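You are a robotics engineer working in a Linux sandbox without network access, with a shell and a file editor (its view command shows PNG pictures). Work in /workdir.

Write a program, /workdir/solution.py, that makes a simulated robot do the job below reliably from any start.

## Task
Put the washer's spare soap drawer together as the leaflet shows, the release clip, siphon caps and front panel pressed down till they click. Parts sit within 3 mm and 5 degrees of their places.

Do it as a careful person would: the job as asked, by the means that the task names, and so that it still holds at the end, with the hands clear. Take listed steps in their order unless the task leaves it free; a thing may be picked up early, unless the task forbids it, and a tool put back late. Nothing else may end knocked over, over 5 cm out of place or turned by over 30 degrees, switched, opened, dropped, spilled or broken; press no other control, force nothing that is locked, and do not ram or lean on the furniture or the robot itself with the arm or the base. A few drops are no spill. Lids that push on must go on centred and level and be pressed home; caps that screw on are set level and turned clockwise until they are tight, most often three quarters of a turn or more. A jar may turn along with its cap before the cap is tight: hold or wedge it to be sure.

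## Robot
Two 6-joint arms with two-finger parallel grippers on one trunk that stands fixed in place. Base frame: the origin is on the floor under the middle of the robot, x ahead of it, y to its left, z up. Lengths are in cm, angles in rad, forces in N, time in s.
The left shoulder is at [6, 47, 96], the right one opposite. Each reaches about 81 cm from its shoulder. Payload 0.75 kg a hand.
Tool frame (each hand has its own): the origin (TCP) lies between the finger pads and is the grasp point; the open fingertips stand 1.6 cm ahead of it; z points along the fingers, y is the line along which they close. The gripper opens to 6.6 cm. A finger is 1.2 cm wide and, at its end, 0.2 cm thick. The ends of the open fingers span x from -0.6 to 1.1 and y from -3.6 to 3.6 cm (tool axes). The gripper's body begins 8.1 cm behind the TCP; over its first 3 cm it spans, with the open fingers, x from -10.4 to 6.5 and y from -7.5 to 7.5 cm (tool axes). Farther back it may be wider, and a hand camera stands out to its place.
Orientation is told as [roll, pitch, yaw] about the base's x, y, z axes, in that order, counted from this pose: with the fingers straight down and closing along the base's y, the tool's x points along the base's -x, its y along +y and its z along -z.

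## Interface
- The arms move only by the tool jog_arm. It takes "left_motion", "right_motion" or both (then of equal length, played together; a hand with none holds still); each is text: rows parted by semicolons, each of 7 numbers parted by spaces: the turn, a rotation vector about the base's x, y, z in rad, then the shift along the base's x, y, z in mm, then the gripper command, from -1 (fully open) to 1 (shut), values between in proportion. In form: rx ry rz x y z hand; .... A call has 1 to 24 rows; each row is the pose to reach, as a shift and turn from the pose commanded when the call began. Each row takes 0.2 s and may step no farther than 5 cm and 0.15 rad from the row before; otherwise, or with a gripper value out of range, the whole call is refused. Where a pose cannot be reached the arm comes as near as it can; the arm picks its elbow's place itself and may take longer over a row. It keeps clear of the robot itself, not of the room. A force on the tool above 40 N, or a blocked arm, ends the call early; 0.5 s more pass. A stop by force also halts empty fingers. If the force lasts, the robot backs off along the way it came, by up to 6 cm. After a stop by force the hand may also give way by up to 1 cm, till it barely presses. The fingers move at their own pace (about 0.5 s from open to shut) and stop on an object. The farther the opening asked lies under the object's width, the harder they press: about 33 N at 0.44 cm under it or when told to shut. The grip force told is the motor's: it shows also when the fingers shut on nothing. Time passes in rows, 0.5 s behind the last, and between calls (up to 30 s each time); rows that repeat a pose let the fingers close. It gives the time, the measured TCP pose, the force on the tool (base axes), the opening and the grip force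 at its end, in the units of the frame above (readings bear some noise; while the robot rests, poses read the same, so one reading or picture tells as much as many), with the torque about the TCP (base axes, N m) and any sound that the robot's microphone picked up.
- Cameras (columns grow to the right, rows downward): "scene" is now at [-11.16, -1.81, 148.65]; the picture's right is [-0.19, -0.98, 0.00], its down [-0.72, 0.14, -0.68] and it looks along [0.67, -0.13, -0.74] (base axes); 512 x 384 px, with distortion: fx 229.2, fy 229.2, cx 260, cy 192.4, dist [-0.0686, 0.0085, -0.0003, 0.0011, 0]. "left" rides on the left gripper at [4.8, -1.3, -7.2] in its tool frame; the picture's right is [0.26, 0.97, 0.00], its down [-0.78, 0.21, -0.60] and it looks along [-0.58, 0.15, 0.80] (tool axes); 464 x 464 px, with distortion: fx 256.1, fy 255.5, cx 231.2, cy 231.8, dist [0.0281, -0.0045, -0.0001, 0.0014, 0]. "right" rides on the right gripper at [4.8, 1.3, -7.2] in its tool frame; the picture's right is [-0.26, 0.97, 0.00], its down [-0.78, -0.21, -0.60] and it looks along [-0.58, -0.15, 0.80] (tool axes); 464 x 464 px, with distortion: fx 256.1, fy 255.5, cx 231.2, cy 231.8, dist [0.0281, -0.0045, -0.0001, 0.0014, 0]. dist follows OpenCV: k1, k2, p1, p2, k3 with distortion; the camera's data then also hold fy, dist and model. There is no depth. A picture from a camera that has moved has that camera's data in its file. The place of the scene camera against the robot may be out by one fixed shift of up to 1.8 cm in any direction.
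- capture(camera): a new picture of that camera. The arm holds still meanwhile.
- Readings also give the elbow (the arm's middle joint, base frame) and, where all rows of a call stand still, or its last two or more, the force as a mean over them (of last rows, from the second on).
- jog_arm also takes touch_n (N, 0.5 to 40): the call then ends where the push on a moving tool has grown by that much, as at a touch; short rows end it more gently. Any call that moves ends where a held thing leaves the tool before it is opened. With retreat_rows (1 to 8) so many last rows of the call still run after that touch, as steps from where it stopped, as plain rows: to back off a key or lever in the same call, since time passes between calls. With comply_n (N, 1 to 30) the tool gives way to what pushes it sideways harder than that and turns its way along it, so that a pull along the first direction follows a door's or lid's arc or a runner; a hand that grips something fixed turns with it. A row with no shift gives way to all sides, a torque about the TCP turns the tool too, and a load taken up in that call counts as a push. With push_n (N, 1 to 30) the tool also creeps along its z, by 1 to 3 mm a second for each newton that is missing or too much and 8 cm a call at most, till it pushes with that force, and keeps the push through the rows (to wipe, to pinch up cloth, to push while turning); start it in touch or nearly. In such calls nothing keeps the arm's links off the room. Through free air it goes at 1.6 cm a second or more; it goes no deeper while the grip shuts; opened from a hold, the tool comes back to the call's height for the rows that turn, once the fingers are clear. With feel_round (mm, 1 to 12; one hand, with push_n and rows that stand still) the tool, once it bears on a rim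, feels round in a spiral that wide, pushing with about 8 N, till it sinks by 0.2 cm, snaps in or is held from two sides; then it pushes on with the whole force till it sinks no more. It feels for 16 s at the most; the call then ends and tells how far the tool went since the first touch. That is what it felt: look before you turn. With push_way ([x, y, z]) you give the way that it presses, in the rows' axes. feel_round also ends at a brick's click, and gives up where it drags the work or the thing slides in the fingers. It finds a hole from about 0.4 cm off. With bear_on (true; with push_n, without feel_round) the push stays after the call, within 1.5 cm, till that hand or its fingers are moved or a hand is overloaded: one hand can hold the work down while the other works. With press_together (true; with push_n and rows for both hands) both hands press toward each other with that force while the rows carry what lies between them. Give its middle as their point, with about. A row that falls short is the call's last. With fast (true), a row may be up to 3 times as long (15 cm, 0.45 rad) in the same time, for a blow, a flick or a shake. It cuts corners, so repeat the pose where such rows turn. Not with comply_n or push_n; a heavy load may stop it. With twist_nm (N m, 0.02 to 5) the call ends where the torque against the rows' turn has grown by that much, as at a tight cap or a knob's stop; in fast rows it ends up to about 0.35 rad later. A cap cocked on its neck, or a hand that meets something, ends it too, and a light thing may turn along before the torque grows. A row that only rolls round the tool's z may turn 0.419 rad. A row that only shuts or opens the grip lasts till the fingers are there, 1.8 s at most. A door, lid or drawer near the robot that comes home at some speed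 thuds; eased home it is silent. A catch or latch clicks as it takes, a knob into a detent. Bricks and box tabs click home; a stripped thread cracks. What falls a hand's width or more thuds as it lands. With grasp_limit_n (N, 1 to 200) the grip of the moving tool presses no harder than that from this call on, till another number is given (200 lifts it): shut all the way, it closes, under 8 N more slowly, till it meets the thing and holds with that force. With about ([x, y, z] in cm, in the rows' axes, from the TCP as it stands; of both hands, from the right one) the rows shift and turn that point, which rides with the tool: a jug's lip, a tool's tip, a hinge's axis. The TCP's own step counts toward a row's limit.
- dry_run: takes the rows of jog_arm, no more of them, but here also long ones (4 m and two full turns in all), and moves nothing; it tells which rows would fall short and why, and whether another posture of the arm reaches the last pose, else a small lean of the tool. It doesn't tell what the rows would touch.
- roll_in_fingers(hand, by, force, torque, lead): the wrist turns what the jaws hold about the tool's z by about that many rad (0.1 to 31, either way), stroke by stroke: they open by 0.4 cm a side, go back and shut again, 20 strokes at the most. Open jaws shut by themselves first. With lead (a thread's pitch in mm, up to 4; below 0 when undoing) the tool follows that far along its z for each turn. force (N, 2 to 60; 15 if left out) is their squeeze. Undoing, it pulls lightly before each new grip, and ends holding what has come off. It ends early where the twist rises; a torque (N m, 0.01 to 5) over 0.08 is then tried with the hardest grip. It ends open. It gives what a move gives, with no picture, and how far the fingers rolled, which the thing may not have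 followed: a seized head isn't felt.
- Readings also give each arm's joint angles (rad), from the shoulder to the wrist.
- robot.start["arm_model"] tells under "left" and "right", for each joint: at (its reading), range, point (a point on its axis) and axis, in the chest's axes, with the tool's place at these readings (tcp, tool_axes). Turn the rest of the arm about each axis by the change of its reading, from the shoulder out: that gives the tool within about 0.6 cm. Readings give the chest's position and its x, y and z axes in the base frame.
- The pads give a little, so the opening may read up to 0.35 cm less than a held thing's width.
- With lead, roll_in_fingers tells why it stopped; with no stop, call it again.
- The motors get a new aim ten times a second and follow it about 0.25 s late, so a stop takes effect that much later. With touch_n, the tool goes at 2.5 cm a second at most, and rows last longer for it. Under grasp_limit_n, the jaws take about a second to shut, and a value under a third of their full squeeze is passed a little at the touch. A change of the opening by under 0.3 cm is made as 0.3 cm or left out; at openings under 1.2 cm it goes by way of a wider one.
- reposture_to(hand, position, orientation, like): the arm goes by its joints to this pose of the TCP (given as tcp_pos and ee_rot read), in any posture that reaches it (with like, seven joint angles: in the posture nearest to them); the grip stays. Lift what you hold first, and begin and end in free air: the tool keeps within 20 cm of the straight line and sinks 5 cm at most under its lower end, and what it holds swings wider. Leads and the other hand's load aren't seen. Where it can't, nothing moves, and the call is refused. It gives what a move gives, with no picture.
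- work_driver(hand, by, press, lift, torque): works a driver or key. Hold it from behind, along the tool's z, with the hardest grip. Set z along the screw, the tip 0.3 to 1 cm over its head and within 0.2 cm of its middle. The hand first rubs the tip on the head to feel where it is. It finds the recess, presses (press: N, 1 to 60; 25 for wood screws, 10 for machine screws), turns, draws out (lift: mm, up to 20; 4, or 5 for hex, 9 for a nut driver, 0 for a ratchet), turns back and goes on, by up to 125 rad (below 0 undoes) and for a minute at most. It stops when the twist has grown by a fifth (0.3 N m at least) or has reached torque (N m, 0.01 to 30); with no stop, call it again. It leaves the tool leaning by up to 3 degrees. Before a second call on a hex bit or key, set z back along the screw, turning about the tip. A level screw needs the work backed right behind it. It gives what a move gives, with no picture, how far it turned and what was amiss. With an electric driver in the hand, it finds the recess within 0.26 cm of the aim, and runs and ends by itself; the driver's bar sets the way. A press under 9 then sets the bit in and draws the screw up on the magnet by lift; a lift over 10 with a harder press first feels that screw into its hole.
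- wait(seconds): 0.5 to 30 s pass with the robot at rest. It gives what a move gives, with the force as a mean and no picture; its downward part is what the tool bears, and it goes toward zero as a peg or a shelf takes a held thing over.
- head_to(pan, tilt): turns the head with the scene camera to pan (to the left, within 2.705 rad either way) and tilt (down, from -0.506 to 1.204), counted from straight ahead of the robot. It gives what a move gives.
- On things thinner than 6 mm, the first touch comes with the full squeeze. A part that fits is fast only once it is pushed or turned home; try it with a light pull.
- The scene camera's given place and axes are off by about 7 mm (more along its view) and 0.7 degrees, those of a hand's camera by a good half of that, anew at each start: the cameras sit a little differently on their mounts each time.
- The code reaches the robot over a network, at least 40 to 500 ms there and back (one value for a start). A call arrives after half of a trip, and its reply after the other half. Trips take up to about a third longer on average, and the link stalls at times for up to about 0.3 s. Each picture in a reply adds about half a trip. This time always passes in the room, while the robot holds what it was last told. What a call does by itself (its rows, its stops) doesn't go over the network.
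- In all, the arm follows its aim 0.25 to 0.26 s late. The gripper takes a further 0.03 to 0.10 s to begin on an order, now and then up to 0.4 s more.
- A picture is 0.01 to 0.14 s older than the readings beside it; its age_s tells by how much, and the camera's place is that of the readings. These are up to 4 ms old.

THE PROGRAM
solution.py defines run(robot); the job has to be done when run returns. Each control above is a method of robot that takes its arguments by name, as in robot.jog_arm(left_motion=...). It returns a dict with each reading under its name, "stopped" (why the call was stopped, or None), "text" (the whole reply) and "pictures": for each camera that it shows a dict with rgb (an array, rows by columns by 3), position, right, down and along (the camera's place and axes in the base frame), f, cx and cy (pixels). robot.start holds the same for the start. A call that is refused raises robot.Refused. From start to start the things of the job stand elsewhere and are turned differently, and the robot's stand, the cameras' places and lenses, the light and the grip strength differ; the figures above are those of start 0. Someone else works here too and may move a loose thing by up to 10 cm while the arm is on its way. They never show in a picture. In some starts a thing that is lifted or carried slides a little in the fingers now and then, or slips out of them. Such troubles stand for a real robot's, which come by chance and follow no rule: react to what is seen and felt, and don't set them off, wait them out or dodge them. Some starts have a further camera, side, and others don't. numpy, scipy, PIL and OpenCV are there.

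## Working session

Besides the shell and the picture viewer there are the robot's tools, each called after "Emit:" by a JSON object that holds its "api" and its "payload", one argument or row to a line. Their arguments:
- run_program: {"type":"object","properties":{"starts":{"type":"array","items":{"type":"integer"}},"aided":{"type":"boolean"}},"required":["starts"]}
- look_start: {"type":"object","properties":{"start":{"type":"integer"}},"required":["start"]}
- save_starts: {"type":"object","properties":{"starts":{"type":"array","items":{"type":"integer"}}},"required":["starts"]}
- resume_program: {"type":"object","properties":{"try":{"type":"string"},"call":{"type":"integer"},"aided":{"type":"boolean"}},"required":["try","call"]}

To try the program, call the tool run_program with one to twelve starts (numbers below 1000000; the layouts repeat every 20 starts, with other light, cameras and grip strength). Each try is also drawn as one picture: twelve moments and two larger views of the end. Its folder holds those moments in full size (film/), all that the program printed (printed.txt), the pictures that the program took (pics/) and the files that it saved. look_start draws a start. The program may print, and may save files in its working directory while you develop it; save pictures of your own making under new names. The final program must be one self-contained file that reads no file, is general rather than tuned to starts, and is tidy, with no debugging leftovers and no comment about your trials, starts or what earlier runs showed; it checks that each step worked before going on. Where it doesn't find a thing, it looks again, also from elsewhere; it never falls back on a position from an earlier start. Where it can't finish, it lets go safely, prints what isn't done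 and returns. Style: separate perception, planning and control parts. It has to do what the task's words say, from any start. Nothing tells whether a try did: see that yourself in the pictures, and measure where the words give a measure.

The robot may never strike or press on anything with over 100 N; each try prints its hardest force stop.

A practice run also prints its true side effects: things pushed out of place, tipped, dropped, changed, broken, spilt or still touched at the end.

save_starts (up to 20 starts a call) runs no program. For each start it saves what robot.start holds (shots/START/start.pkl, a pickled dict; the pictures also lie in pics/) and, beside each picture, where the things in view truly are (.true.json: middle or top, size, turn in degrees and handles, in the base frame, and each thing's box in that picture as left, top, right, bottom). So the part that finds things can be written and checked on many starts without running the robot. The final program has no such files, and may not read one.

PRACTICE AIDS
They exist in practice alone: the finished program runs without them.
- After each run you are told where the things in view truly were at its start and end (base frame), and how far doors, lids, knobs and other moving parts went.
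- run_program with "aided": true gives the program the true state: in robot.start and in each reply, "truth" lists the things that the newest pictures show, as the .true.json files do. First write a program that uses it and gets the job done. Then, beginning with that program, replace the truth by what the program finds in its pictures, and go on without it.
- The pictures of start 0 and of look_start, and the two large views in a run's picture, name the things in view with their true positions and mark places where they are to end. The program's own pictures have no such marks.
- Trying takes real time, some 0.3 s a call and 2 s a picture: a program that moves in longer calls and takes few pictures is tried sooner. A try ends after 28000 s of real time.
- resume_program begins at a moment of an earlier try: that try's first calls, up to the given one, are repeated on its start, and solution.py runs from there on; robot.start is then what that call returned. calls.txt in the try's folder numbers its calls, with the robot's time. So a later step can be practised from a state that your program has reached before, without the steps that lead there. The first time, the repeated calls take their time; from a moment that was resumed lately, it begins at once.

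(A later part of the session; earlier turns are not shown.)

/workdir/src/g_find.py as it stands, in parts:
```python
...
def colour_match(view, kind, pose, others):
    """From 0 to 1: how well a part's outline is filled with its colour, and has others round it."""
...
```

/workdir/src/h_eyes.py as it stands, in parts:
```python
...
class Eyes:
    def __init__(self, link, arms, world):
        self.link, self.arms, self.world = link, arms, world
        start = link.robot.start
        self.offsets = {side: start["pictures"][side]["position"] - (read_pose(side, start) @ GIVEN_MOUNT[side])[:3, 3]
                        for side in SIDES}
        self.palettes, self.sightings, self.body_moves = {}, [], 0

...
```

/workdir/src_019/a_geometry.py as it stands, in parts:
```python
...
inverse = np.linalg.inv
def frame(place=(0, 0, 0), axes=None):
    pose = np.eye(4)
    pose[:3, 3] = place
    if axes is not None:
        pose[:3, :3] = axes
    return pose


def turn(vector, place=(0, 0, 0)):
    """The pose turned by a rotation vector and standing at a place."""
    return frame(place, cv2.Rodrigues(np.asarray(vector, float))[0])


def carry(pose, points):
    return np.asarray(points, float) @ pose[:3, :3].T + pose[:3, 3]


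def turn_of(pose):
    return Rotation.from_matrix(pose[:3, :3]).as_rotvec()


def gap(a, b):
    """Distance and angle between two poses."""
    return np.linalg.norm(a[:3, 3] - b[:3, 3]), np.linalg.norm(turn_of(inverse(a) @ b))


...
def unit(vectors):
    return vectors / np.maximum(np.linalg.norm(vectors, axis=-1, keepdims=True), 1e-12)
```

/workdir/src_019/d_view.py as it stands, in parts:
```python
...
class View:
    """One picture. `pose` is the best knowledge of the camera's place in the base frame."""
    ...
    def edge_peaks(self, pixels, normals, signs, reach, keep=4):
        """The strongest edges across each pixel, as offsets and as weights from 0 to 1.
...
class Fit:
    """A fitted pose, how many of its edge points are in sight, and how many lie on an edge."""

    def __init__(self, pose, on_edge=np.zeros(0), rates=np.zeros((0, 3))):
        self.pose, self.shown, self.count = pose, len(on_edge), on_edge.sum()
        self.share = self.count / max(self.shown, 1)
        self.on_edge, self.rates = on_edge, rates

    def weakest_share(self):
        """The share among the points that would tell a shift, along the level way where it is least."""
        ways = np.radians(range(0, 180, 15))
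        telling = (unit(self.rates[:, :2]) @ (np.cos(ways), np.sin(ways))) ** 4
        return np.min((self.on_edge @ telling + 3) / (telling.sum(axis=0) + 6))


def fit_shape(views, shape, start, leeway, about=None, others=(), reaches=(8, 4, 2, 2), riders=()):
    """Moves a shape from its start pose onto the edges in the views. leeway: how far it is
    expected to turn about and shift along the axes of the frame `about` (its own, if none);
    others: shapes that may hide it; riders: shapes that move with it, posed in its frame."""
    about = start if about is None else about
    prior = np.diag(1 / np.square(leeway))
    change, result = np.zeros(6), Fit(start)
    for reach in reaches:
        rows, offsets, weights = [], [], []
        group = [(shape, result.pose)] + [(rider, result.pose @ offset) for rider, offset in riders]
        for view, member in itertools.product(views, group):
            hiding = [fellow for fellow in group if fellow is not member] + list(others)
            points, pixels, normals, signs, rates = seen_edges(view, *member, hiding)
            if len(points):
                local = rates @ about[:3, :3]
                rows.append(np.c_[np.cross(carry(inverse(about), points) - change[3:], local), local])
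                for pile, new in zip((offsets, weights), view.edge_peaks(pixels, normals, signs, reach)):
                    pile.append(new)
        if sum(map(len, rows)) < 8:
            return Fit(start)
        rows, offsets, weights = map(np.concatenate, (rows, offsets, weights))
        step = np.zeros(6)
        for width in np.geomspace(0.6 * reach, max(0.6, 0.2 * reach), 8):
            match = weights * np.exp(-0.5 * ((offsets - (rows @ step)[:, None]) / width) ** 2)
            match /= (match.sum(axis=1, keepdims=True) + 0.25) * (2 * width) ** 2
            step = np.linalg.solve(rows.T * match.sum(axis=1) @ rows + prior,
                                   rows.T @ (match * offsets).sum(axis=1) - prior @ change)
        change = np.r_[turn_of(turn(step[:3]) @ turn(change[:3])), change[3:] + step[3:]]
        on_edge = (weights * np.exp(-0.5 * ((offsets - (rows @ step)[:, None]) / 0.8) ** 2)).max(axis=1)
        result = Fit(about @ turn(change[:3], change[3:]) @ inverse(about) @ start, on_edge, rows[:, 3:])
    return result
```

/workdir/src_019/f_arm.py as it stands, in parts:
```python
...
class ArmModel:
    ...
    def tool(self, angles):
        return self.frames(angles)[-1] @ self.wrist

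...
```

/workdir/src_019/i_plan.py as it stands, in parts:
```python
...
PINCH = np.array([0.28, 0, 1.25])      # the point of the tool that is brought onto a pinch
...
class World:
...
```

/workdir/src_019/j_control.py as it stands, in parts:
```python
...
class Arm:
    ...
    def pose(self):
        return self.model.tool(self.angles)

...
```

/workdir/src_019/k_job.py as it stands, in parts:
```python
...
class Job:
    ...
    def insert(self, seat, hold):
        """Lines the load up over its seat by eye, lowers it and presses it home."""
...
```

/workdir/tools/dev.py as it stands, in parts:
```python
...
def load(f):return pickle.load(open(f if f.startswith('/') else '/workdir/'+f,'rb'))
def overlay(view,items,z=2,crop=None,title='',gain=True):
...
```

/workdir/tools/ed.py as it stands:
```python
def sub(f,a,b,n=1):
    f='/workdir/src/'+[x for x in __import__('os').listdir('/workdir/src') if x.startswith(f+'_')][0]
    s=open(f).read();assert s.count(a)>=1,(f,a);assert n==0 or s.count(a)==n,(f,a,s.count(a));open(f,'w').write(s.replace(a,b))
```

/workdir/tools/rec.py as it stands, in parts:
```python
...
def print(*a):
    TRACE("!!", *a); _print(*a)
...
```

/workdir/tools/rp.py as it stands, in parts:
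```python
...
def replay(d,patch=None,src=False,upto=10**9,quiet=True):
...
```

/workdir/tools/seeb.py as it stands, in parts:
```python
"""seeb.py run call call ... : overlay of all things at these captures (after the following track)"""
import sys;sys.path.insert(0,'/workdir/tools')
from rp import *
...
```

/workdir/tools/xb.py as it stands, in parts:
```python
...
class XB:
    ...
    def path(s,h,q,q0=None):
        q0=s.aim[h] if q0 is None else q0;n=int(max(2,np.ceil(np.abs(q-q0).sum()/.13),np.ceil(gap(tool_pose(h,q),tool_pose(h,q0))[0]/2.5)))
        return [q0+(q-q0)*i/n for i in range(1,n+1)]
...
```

View /workdir/v/a.png

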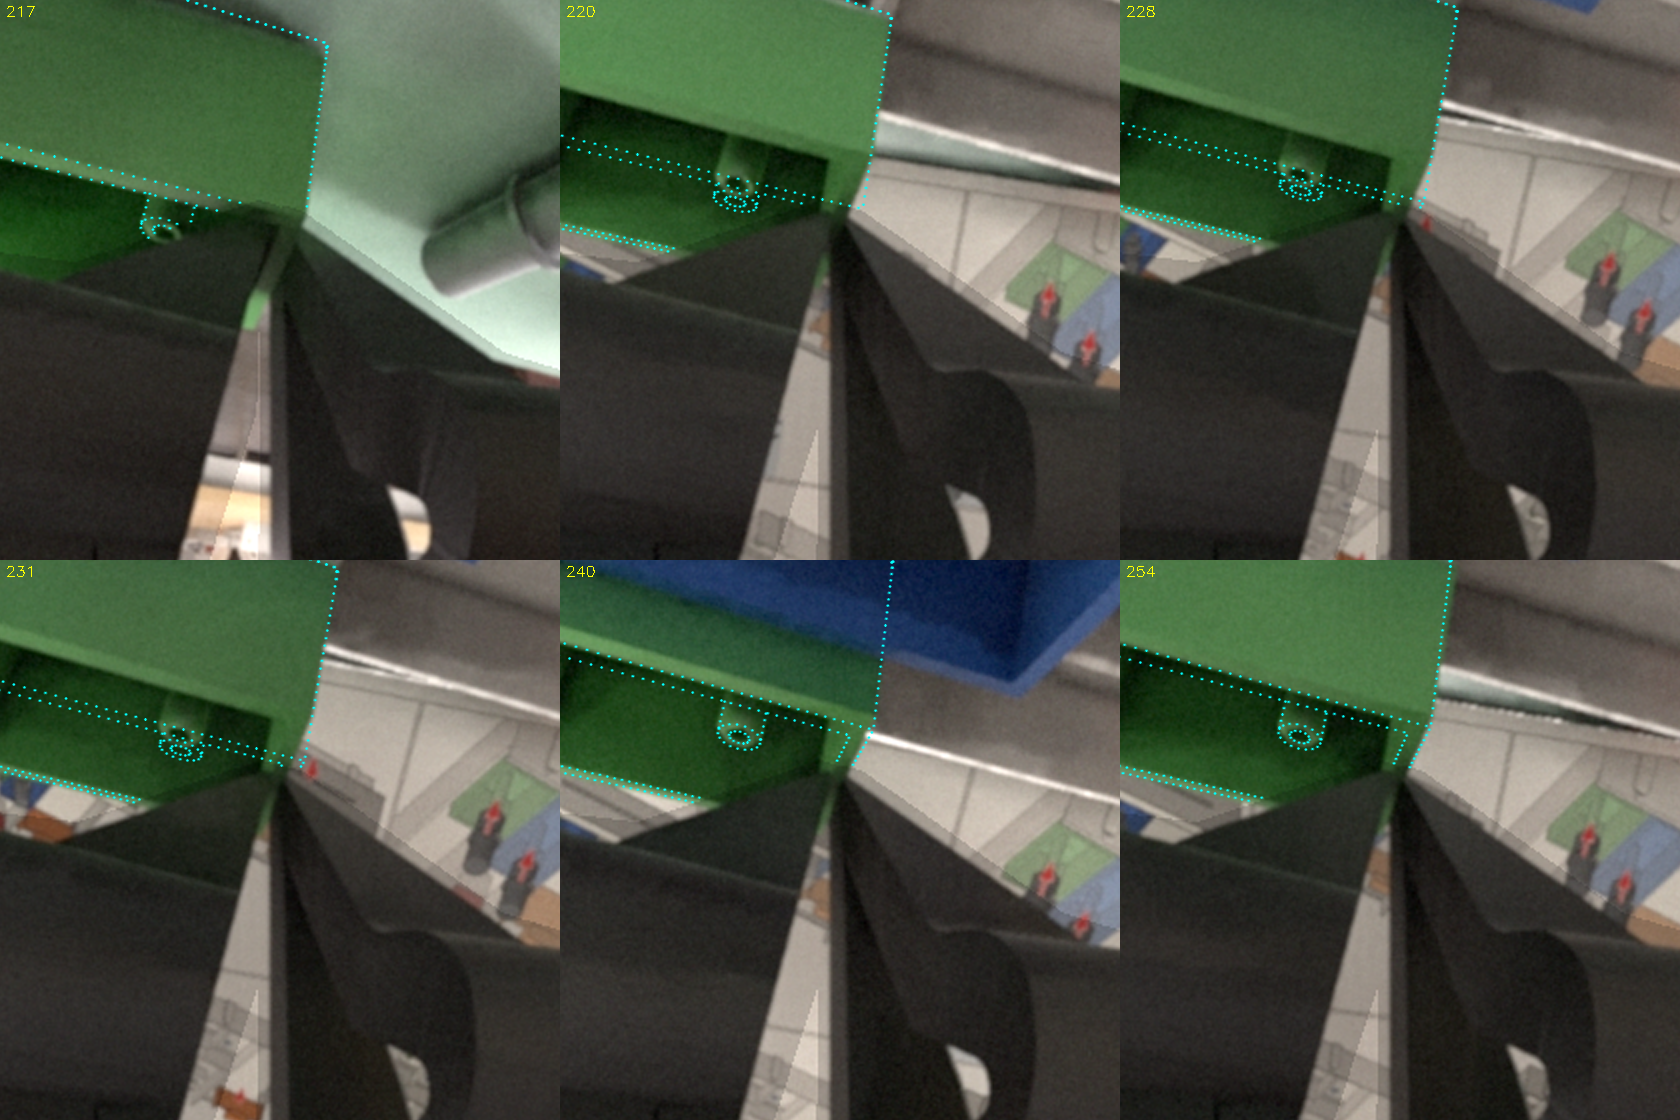

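```bash
cd /workdir && cat > /tmp/t20.py <<'E'
import sys;sys.path.insert(0,'/workdir/tools')
from rp import *
D=[]
def patch(ns):
    E=ns['Eyes'];t0=E.track_held
    def th(s,part,view,held,on_table=False):
        r=t0(s,part,view,held,on_table);i=ns['fake'].i;w=s.world
        key={'gate':'gate','clip':'clip','insert':part.name[:6],'cap':'siphon','panel':'panel'}[part.name.split()[-1]]
        P=view.tool@(r if r is not None else held);m=ns['carry'](P,part.kind.shape.middle)
        T=sorted([t for t in ns['fake'].log[i][2]['truth'] if key in t['name']],key=lambda t:np.linalg.norm(t['centre']-m))
        D.append(dict(i=i,pic=ns['fake'].log[i][2]['pictures'][view.side],pose=view.pose,tool=view.tool,blocked=view.blocked,labels=view.labels,held=held,r=r,on_table=on_table,k=w.things.index(part),
            others=[(w.things.index(t),t.pose) for t in w.things if t.pose is not None and t is not part],truth=T[0] if T else None))
        return r
    E.track_held=th
for d in sys.argv[1:]:
    D=[];ns=replay(d,patch);pickle.dump(D,open(f'/tmp/held_{d}.pkl','wb'));print(d,len(D))
E
export OMP_NUM_THREADS=1; (timeout 570 python3 /tmp/t20.py 019_start41 018_start21 018_start28 & timeout 570 python3 /tmp/t20.py 019_start55 018_start35 017_start16 017_start5; wait)
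```

```text
019_start41 51
018_start21 34
018_start28 26
019_start55 20
018_start35 28
017_start16 88
017_start5 25
```

```bash
cd /workdir && cat > /tmp/t21.py <<'E'
exec(open('/workdir/tools/sv.py').read())
W=World()
def prep(d):
    v=View(d['pic']);v.pose=d['pose'];v.tool=d['tool'];v.blocked=d['blocked'];v.labels=d['labels']
    return v,W.things[d['k']].kind,[(W.things[j].kind.shape,p) for j,p in d['others']]
def ev(f):return f.count-0.25*f.shown
def multi(v,kind,held,others,xs,zs,ps,re=(8,4,2,2)):
    about=v.tool@frame(PINCH);out=[]
    for x,z,p in itertools.product(xs,zs,ps):
        st=about@turn(Y*p,(x,0,z))@inverse(about)@v.tool@held
        out.append(fit_shape([v],kind.shape,st,[0.02,0.08,0.02,0.2,0.05,0.2],about,others,re))
    return out
if __name__=='__main__':
  for name in sys.argv[1:]:
    for d in load(f'/tmp/held_{name}.pkl'):
        if d['on_table'] or d['r'] is None or d['truth'] is None:continue
        v,kind,others=prep(d);t=time.time()
        f0=fit_shape([v],kind.shape,v.tool@d['r'],[0.02,0.02,0.02,0.05,0.04,0.05],v.tool@frame(PINCH),others,(2,2))
        F=multi(v,kind,d['r'],others,(-.6,-.3,0,.3,.6),(-.6,-.3,0,.3,.6),(-.15,0,.15));f=max(F,key=ev)
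        g=kind.gap(f.pose,f0.pose);tl=lambda f:np.degrees(np.arccos(min(1,f.pose[2,2])))
        if g[0]>.1 or g[1]>.03 or abs(tl(f0)-d['truth']['tilt'])>1.8:
            print(name[-2:],d['i'],W.things[d['k']].name[:8],'used %.2f %.0f'%(f0.share,ev(f0)),'best %.2f %.0f'%(f.share,ev(f)),'gap %.2f %.1f'%(g[0],57.3*g[1]),'tilt used %.1f best %.1f true'%(tl(f0),tl(f)),d['truth']['tilt'],'%.1fs'%(time.time()-t),flush=True)
E
export OMP_NUM_THREADS=1; (timeout 570 python3 /tmp/t21.py 019_start41 018_start21 018_start28 > /tmp/o1 & timeout 570 python3 /tmp/t21.py 019_start55 018_start35 017_start5 > /tmp/o2; wait; cat /tmp/o1 /tmp/o2)
```

```text
41 96 detergen used 0.48 55 best 0.49 59 gap 0.75 4.3 tilt used 0.3 best 4.1 true 1 1.1s
41 220 bleach i used 0.35 34 best 0.51 101 gap 0.22 13.7 tilt used 12.0 best 1.7 true 2 1.4s
41 228 bleach i used 0.39 49 best 0.57 125 gap 0.16 13.3 tilt used 2.4 best 11.3 true 10 1.4s
41 231 bleach i used 0.40 54 best 0.57 126 gap 0.42 12.8 tilt used 0.8 best 13.4 true 12 1.4s
41 240 bleach i used 0.53 71 best 0.75 128 gap 0.22 3.9 tilt used 8.8 best 11.4 true 12 1.2s
41 244 bleach i used 0.51 98 best 0.54 110 gap 0.24 5.7 tilt used 0.7 best 5.6 true 4 1.4s
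41 254 bleach i used 0.51 99 best 0.51 100 gap 0.01 0.2 tilt used 0.2 best 0.1 true 4 1.5s
41 325 siphon c used 0.53 45 best 0.65 65 gap 0.14 5.8 tilt used 5.8 best 0.7 true 1 0.9s
41 395 siphon c used 0.61 45 best 0.61 45 gap 0.21 0.5 tilt used 1.4 best 1.2 true 0 0.7s
41 410 siphon c used 0.52 26 best 0.53 28 gap 0.03 0.4 tilt used 3.0 best 2.6 true 1 0.7s
41 434 siphon c used 0.71 74 best 0.71 80 gap 0.15 2.1 tilt used 0.4 best 2.5 true 1 0.8s
41 471 siphon c used 0.57 21 best 0.68 26 gap 0.37 8.5 tilt used 1.4 best 9.7 true 0 0.7s
41 544 front pa used 0.55 68 best 0.58 70 gap 0.74 1.2 tilt used 1.1 best 2.2 true 1 1.1s
21 153 release  used 0.67 113 best 0.69 122 gap 0.31 1.8 tilt used 0.1 best 1.7 true 1 1.2s
28 55 front pa used 0.53 58 best 0.53 63 gap 0.84 15.0 tilt used 93.9 best 78.8 true 93 1.0s
28 115 detergen used 0.63 87 best 0.64 93 gap 0.24 2.7 tilt used 1.7 best 1.1 true 1 1.1s
28 127 detergen used 0.67 71 best 0.69 75 gap 0.16 1.6 tilt used 2.1 best 0.5 true 0 0.9s
28 240 bleach i used 0.74 150 best 0.66 165 gap 0.11 2.5 tilt used 0.8 best 2.2 true 1 1.4s
28 243 bleach i used 0.71 141 best 0.63 156 gap 0.10 2.9 tilt used 0.3 best 3.1 true 0 1.5s
28 300 siphon c used 0.53 38 best 0.69 61 gap 0.31 7.9 tilt used 5.1 best 12.8 true 10 0.8s
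55 72 detergen used 0.62 61 best 0.62 63 gap 0.15 1.8 tilt used 0.9 best 2.7 true 0 0.9s
55 109 release  used 0.47 61 best 0.73 125 gap 0.27 15.1 tilt used 1.0 best 16.1 true 0 1.1s
55 112 release  used 0.41 45 best 0.73 128 gap 0.70 12.7 tilt used 0.3 best 12.4 true 1 1.1s
55 116 release  used 0.36 27 best 0.77 130 gap 0.97 12.9 tilt used 2.2 best 10.7 true 1 1.0s
55 202 siphon c used 0.60 45 best 0.66 56 gap 0.27 0.2 tilt used 0.6 best 0.4 true 0 0.8s
35 103 release  used 0.54 80 best 0.77 132 gap 1.28 15.2 tilt used 0.9 best 15.8 true 1 1.1s
35 106 release  used 0.46 59 best 0.78 149 gap 0.70 13.0 tilt used 1.3 best 12.1 true 2 1.1s
35 110 release  used 0.44 45 best 0.82 151 gap 0.99 13.3 tilt used 2.7 best 10.6 true 2 1.0s
35 197 siphon c used 0.71 44 best 0.71 44 gap 0.22 1.2 tilt used 0.6 best 1.8 true 1 0.7s
35 206 siphon c used 0.72 44 best 0.76 47 gap 0.23 1.0 tilt used 1.2 best 0.3 true 2 0.7s
35 279 siphon c used 0.64 45 best 0.65 46 gap 0.17 1.0 tilt used 0.3 best 1.1 true 1 0.7s
t5 146 release  used 0.73 123 best 0.81 136 gap 1.16 16.2 tilt used 1.2 best 16.6 true 0 1.1s
t5 153 release  used 0.71 122 best 0.73 128 gap 0.44 6.2 tilt used 2.4 best 8.4 true 1 1.1s
t5 156 release  used 0.68 107 best 0.70 114 gap 0.01 0.3 tilt used 3.0 best 2.9 true 1 1.1s
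```

```bash
cd /workdir && cat > /tmp/t22.py <<'E'
exec(open('/tmp/t21.py').read().split("if __name__")[0])
ims=[];top=[]
for a in sys.argv[1:]:
    name,i=a.split(':');d=[d for d in load(glob.glob(f'/tmp/held_*start{name}.pkl')[0]) if d['i']==int(i)][0]
    v,kind,others=prep(d)
    F=multi(v,kind,d['r'],others,(-.6,-.3,0,.3,.6),(-.6,-.3,0,.3,.6),(-.15,0,.15));f=max(F,key=ev)
    top.append(overlay(v,[(kind.shape,v.tool@d['r'])],z=2.2,crop=(200,),title=a));ims.append(overlay(v,[(kind.shape,f.pose)],z=2.2,crop=(200,),title='best'))
    print(a,carry(v.tool@d['r'],kind.shape.middle),carry(f.pose,kind.shape.middle),d['truth']['centre'],(d['r'])[:3].round(2).tolist())
cv2.imwrite('/workdir/v/a.png',np.vstack([np.hstack(top),np.hstack(ims)]))
E
OMP_NUM_THREADS=1 python3 /tmp/t22.py 55:109 55:116 35:103 5:146
```

```text
55:109 [56.86 22.11 80.73] [56.87 21.99 80.97] [56.3, 22.0, 80.9] [[0.76, 0.01, -0.65, 1.22], [0.01, -1.0, -0.01, -0.03], [-0.65, -0.0, -0.76, 2.24]]
55:116 [56.82 22.09 77.76] [56.83 22.23 78.72] [56.3, 22.0, 77.9] [[0.78, 0.03, -0.62, 1.15], [0.04, -1.0, -0.0, -0.07], [-0.62, -0.02, -0.78, 2.26]]
35:103 [56.85 21.97 80.84] [56.92 23.13 81.43] [56.3, 22.0, 81.1] [[0.77, 0.0, -0.64, 1.18], [-0.0, -1.0, -0.0, -0.01], [-0.64, 0.0, -0.77, 2.32]]
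5:146 [59.07  6.08 80.66] [60.21  6.12 80.61] [58.3, 5.5, 81.0] [[-0.03, -0.77, -0.64, 1.0], [-1.0, 0.04, -0.01, 0.06], [0.03, 0.64, -0.77, 2.26]]
```

View /workdir/v/a.png

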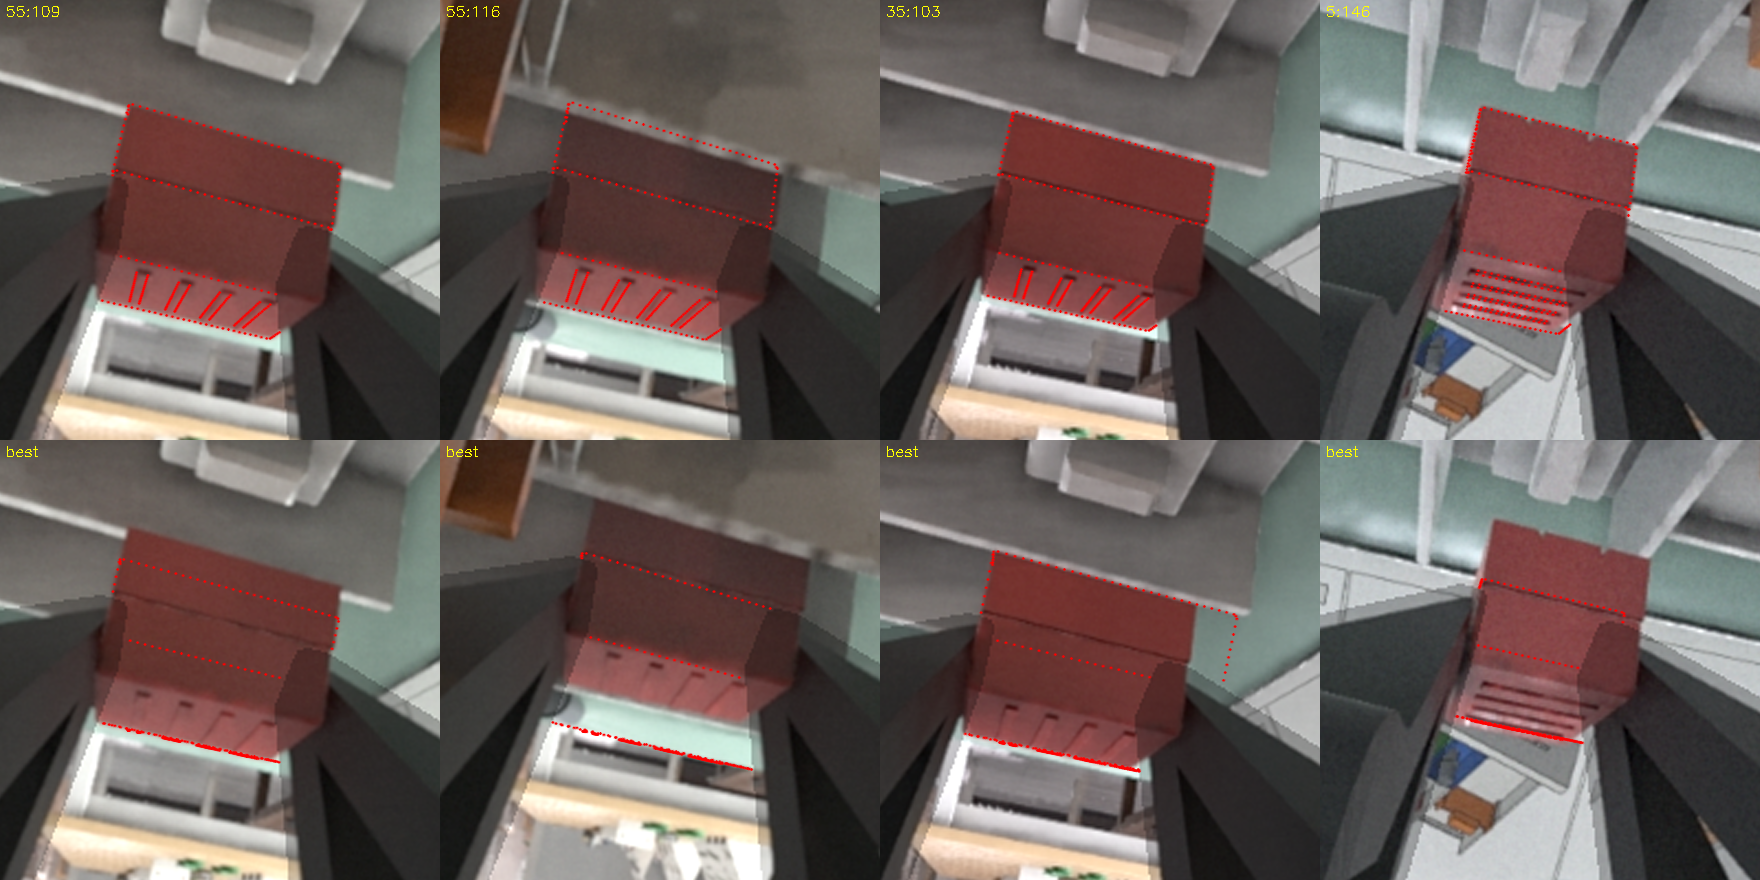

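```bash
cd /workdir && cat > /tmp/e2.py <<'E'
import sys;sys.path.insert(0,'/workdir/tools')
from ed import sub
sub('d','''    """A fitted pose, how many of its edge points are in sight, and how many lie on an edge."""

    def __init__(self, pose, on_edge=np.zeros(0), rates=np.zeros((0, 3))):
        self.pose, self.shown, self.count = pose, len(on_edge), on_edge.sum()
        self.share = self.count / max(self.shown, 1)
        self.on_edge, self.rates = on_edge, rates
''','''    """A fitted pose, how many of its edge points are in sight, and how many lie on an edge.
    worth: how much of the picture's edges each point stands for."""

    def __init__(self, pose, on_edge=np.zeros(0), rates=np.zeros((0, 3)), worth=np.zeros(0)):
        self.pose, self.shown, self.count = pose, len(on_edge), on_edge.sum()
        self.share = self.count / max(self.shown, 1)
        self.on_edge, self.rates = on_edge, rates
        self.support = worth @ (on_edge - 0.2)
''')
sub('d','''        rows, offsets, weights = [], [], []
''','''        rows, offsets, weights, worth = [], [], [], []
''')
sub('d','''                for pile, new in zip((offsets, weights), view.edge_peaks(pixels, normals, signs, reach)):
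                    pile.append(new)
''','''                for pile, new in zip((offsets, weights), view.edge_peaks(pixels, normals, signs, reach)):
                    pile.append(new)
                _, cell, crowd = np.unique(np.round(pixels / 4) @ (1, 1000), return_inverse=True, return_counts=True)
                worth.append(1 / crowd[cell])
''')
sub('d','on_edge, rows[:, 3:])','on_edge, rows[:, 3:], np.concatenate(worth))')
E
python3 /tmp/e2.py; cat > /tmp/t23.py <<'E'
exec(open('/tmp/t21.py').read().split("if __name__")[0])
rng=np.random.default_rng(1);res=[]
for name in sys.argv[1:]:
    for d in load(f'/tmp/held_{name}.pkl'):
        if d['on_table'] or d['r'] is None or d['truth'] is None:continue
        v,kind,others=prep(d);about=v.tool@frame(PINCH);ref=v.tool@d['r']
        tl=lambda P:np.degrees(np.arccos(min(1,P[2,2])))
        if abs(tl(ref)-d['truth']['tilt'])>2.5:
            F=multi(v,kind,d['r'],others,(-.6,-.3,0,.3,.6),(-.6,-.3,0,.3,.6),(-.15,0,.15));ref=max(F,key=lambda f:f.support).pose
            print(name,d['i'],'ref from multi',tl(ref),d['truth']['tilt'])
            if abs(tl(ref)-d['truth']['tilt'])>2.5:continue
        g=v.tool[2,:3]*(-1,0,-1);g=unit(g)
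        for s in (0,rng.uniform(.2,1.)):
            prior=about@turn(Y*rng.normal()*.04*(s>0),-s*g+(s>0)*rng.normal(size=3)*(.1,0,.1))@inverse(about)@ref;held=inverse(v.tool)@prior
            f0=fit_shape([v],kind.shape,prior,[0.02,0.02,0.02,0.05,0.04,0.05],about,others,(3,2,2))
            f1=fit_shape([v],kind.shape,prior,[0.03,0.2,0.03,0.5,0.06,0.5],about,others,(16,10,6,3,2))
            F=[f0,f1];S=[(0,0,0),(0,0,0)]
            for a,b,p in itertools.product((0,.25,.5,.75,1.,1.3),(-.35,0,.35),(-.15,0,.15)):
                st=about@turn(Y*p,a*g+b*np.cross(g,Y))@inverse(about)@prior
                F.append(fit_shape([v],kind.shape,st,[0.02,0.05,0.02,0.15,0.04,0.15],about,others,(6,3,2)));S.append((a,b,p))
            rows=[]
            for f,st in zip(F,S):
                ends=np.array([kind.shape.middle*(1,1,0)+e for e in kind.ends]);e=carry(f.pose-ref,ends)
                ch=inverse(about)@f.pose@inverse(prior)@about
                rows.append((*st,np.linalg.norm(e[:,:2],axis=1).max(),np.abs(e[:,2]).max(),f.count,f.shown,f.support,colour_match(v,kind,f.pose,[]),np.linalg.norm(turn_of(ch)),ch[:3,3]@g,ch[:3,3]@np.cross(g,Y),ch[1,3]))
            res.append((name,d['i'],W.things[d['k']].name,s,np.array(rows)))
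pickle.dump(res,open('/tmp/res_%s.pkl'%sys.argv[1],'wb'))
E
export OMP_NUM_THREADS=1; (timeout 570 python3 /tmp/t23.py 019_start41 018_start21 018_start28 > /tmp/o1 2>&1 & timeout 570 python3 /tmp/t23.py 019_start55 018_start35 017_start5 017_start16 > /tmp/o2 2>&1; wait; cat /tmp/o1 /tmp/o2 | cut -c1-150| tail -30)
```

```text
019_start41 220 ref from multi 1.6836780306846852 2
019_start41 228 ref from multi 11.314198138519364 10
019_start41 231 ref from multi 13.414027615816954 12
019_start41 240 ref from multi 11.438388375300004 12
019_start41 244 ref from multi 3.540885378289431 4
019_start41 254 ref from multi 3.543241501965887 4
019_start41 325 ref from multi 0.9302928108293811 1
018_start28 300 ref from multi 12.787342786018908 10
```

```bash
cd /workdir && cat > /tmp/t24.py <<'E'
import pickle,glob,numpy as np
np.set_printoptions(precision=2,suppress=True,linewidth=200)
R=[r for f in glob.glob('/tmp/res_01*.pkl') for r in pickle.load(open(f,'rb'))]
print(len(R))
# cols a b p exy ez count shown support match rot dg db dy
def test(name,pick,show=False):
    o={0:[],1:[]}
    for n,i,nm,s,T in R:
        k=pick(T);bad=T[k,3]>.13 or T[k,4]>.25;o[int(s>0)].append(bad)
        if bad and show:print('  ',n[-2:],i,nm[:8],'%.2f'%s,T[k,3:],'good',T[np.argmax(np.where((T[:,3]<.13)&(T[:,4]<.25),T[:,7],-9)),7:])
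    print(name,'still bad %d/%d'%(sum(o[0]),len(o[0])),'slid bad %d/%d'%(sum(o[1]),len(o[1])))
test('old',lambda T:0 if T[0,5]>.85*T[1,5] else 1)
def mk(bias,cm,rot,sel=lambda T:np.ones(len(T),bool),side=0):
    def pick(T):
        sc=T[:,7]*(1-cm+cm*T[:,8])*np.exp(-rot*T[:,9]-side*np.abs(T[:,11]));sc[0]*=bias;sc[~sel(T)]=-9;return np.argmax(sc)
    return pick
for bias in (1.1,1.2):
  for cm in (0,.7,1):
    for rot in (0,1,2):test((bias,cm,rot),mk(bias,cm,rot))
for side in (0,.2,.5):
  test(('line',side),mk(1.15,1,1,lambda T:(T[:,1]==0)&(T[:,2]==0),side))
  test(('nopivot',side),mk(1.15,1,1,lambda T:(T[:,2]==0),side))
  test(('all',side),mk(1.15,1,1,side=side))
test('all',mk(1.15,1,1,side=.2),True)
E
python3 /tmp/t24.py | cut -c1-220
```

```text
424
old still bad 0/212 slid bad 99/212
(1.1, 0, 0) still bad 6/212 slid bad 13/212
(1.1, 0, 1) still bad 5/212 slid bad 18/212
(1.1, 0, 2) still bad 5/212 slid bad 21/212
(1.1, 0.7, 0) still bad 7/212 slid bad 16/212
(1.1, 0.7, 1) still bad 6/212 slid bad 18/212
(1.1, 0.7, 2) still bad 5/212 slid bad 23/212
(1.1, 1, 0) still bad 7/212 slid bad 22/212
(1.1, 1, 1) still bad 6/212 slid bad 22/212
(1.1, 1, 2) still bad 6/212 slid bad 28/212
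(1.2, 0, 0) still bad 3/212 slid bad 17/212
(1.2, 0, 1) still bad 3/212 slid bad 19/212
(1.2, 0, 2) still bad 2/212 slid bad 23/212
(1.2, 0.7, 0) still bad 4/212 slid bad 21/212
(1.2, 0.7, 1) still bad 3/212 slid bad 20/212
(1.2, 0.7, 2) still bad 3/212 slid bad 25/212
(1.2, 1, 0) still bad 4/212 slid bad 27/212
(1.2, 1, 1) still bad 4/212 slid bad 24/212
(1.2, 1, 2) still bad 4/212 slid bad 30/212
('line', 0) still bad 5/212 slid bad 27/212
('nopivot', 0) still bad 5/212 slid bad 27/212
('all', 0) still bad 4/212 slid bad 23/212
('line', 0.2) still bad 5/212 slid bad 28/212
('nopivot', 0.2) still bad 5/212 slid bad 24/212
('all', 0.2) still bad 5/212 slid bad 22/212
('line', 0.5) still bad 2/212 slid bad 27/212
('nopivot', 0.5) still bad 2/212 slid bad 23/212
('all', 0.5) still bad 3/212 slid bad 20/212
   16 308 siphon c 0.00 [  0.16   0.29  86.22 138.    29.84   0.7    0.03   0.3    0.03  -0.02] good [28.    0.7   0.03  0.25  0.02 -0.01]
   16 322 siphon c 0.00 [  0.14   0.25  80.71 132.    26.66   0.54   0.02   0.25   0.07  -0.01] good [24.29  0.54  0.02  0.21  0.04 -0.01]
   16 322 siphon c 0.29 [  0.14   0.25  80.51 132.    25.8    0.54   0.03   0.51   0.02  -0.01] good [25.58  0.54  0.03  0.48 -0.   -0.01]
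   16 351 front pa 0.39 [  0.16   0.45  95.88 150.    56.85   0.57   0.02   0.08   0.    -0.05] good [63.92  0.57  0.05  0.33  0.03 -0.01]
   16 357 front pa 0.00 [  0.08   0.57 118.64 166.    65.54   0.65   0.01   0.55   0.01   0.05] good [55.27  0.6   0.01  0.18 -0.05 -0.01]
   16 357 front pa 0.98 [  0.08   0.55 116.48 163.    64.05   0.64   0.01   1.49  -0.04   0.05] good [55.76  0.6   0.01  1.16 -0.09 -0.  ]
   16 379 front pa 0.46 [  0.5    0.57  84.46 182.    47.39   0.7    0.01   0.07   0.02  -0.05] good [57.24  0.68  0.04  0.44 -0.14  0.01]
   16 386 front pa 0.84 [  0.31   0.4  108.53 167.    62.43   0.58   0.04   0.76  -0.07  -0.02] good [64.47  0.56  0.09  0.86 -0.1  -0.  ]
   16 393 front pa 0.29 [  0.22   0.39  97.12 161.    58.41   0.68   0.02   0.01   0.01  -0.03] good [65.56  0.68  0.06  0.14  0.09  0.  ]
   16 400 front pa 0.67 [  0.29   0.39 109.98 168.    62.92   0.58   0.02   0.39  -0.09  -0.03] good [64.36  0.57  0.03  0.54 -0.14  0.  ]
   16 422 front pa 0.23 [  0.25   0.47 102.48 165.    58.86   0.6    0.01  -0.    -0.03  -0.04] good [66.59  0.59  0.05  0.18  0.03 -0.  ]
   16 491 front pa 0.50 [  0.17   0.13 125.12 185.    66.02   0.6    0.01   0.52   0.02   0.01] good [68.12  0.59  0.01  0.4  -0.15 -0.  ]
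   16 517 front pa 0.92 [  0.24   0.56 106.98 161.    60.33   0.61   0.04   0.63  -0.07  -0.06] good [64.59  0.59  0.08  0.97 -0.07 -0.  ]
   16 528 front pa 0.58 [  0.27   0.5  101.55 158.    60.26   0.67   0.02   0.02  -0.02  -0.06] good [67.99  0.71  0.04  0.4   0.08  0.01]
   16 564 front pa 0.48 [  0.32   0.16 125.42 213.    68.31   0.66   0.02   0.71   0.25   0.02] good [70.84  0.61  0.03  0.59 -0.13 -0.  ]
   16 657 front pa 0.96 [  0.37   0.17 118.09 190.    62.55   0.58   0.01   1.1    0.19  -0.01] good [63.03  0.54  0.02  1.23 -0.08  0.01]
   16 704 front pa 0.25 [  0.17   0.23 121.54 190.    61.88   0.64   0.02   0.04  -0.02  -0.01] good [72.26  0.63  0.06  0.23 -0.06  0.03]
   16 708 front pa 0.63 [  0.13   0.13 128.81 185.    74.46   0.68   0.06   0.65  -0.21   0.01] good [70.92  0.67  0.08  0.57 -0.25  0.  ]
   16 721 front pa 0.34 [  0.18   0.25 115.17 146.    74.94   0.66   0.11   0.82  -0.03   0.03] good [77.29  0.65  0.11  0.73 -0.17  0.01]
   41 231 bleach i 0.00 [  0.49   0.3  225.72 384.   116.43   0.9    0.03  -0.31  -0.53  -0.09] good [112.28   0.7    0.01  -0.03  -0.03  -0.01]
   41 231 bleach i 0.73 [  0.59   0.17 220.34 382.   130.67   0.92   0.13   0.55  -0.43  -0.07] good [111.88   0.7    0.1    0.75   0.01  -0.  ]
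   41 254 bleach i 0.83 [  0.2    0.13 203.87 384.    97.8    0.9    0.03   0.73   0.02   0.01] good [29.45  0.88  0.14  0.84  0.39  0.  ]
   41 471 siphon c 0.00 [ 0.16  0.11 38.71 63.   15.17  0.26  0.1  -0.06 -0.24 -0.01] good [16.08  0.25  0.13 -0.12 -0.4  -0.03]
   41 471 siphon c 0.22 [ 0.2   0.04 39.73 68.   15.32  0.24  0.09  0.29  0.03  0.04] good [16.59  0.25  0.13  0.17 -0.5  -0.04]
   21 153 release  0.71 [  0.3    0.2  189.32 273.    75.37   0.92   0.01   0.54  -0.16  -0.1 ] good [71.09  0.96  0.03  0.71  0.1  -0.  ]
   28 55 front pa 0.87 [  0.05   0.44 111.81 202.    69.87   0.67   0.03   0.66   0.1    0.02] good [68.81  0.68  0.04  1.1   0.19 -0.04]
   28 115 detergen 0.82 [  0.25   0.27 151.89 236.    59.92   0.65   0.1    1.06   0.16   0.03] good [58.95  0.61  0.05  0.85  0.07 -0.01]
all still bad 5/212 slid bad 22/212
```

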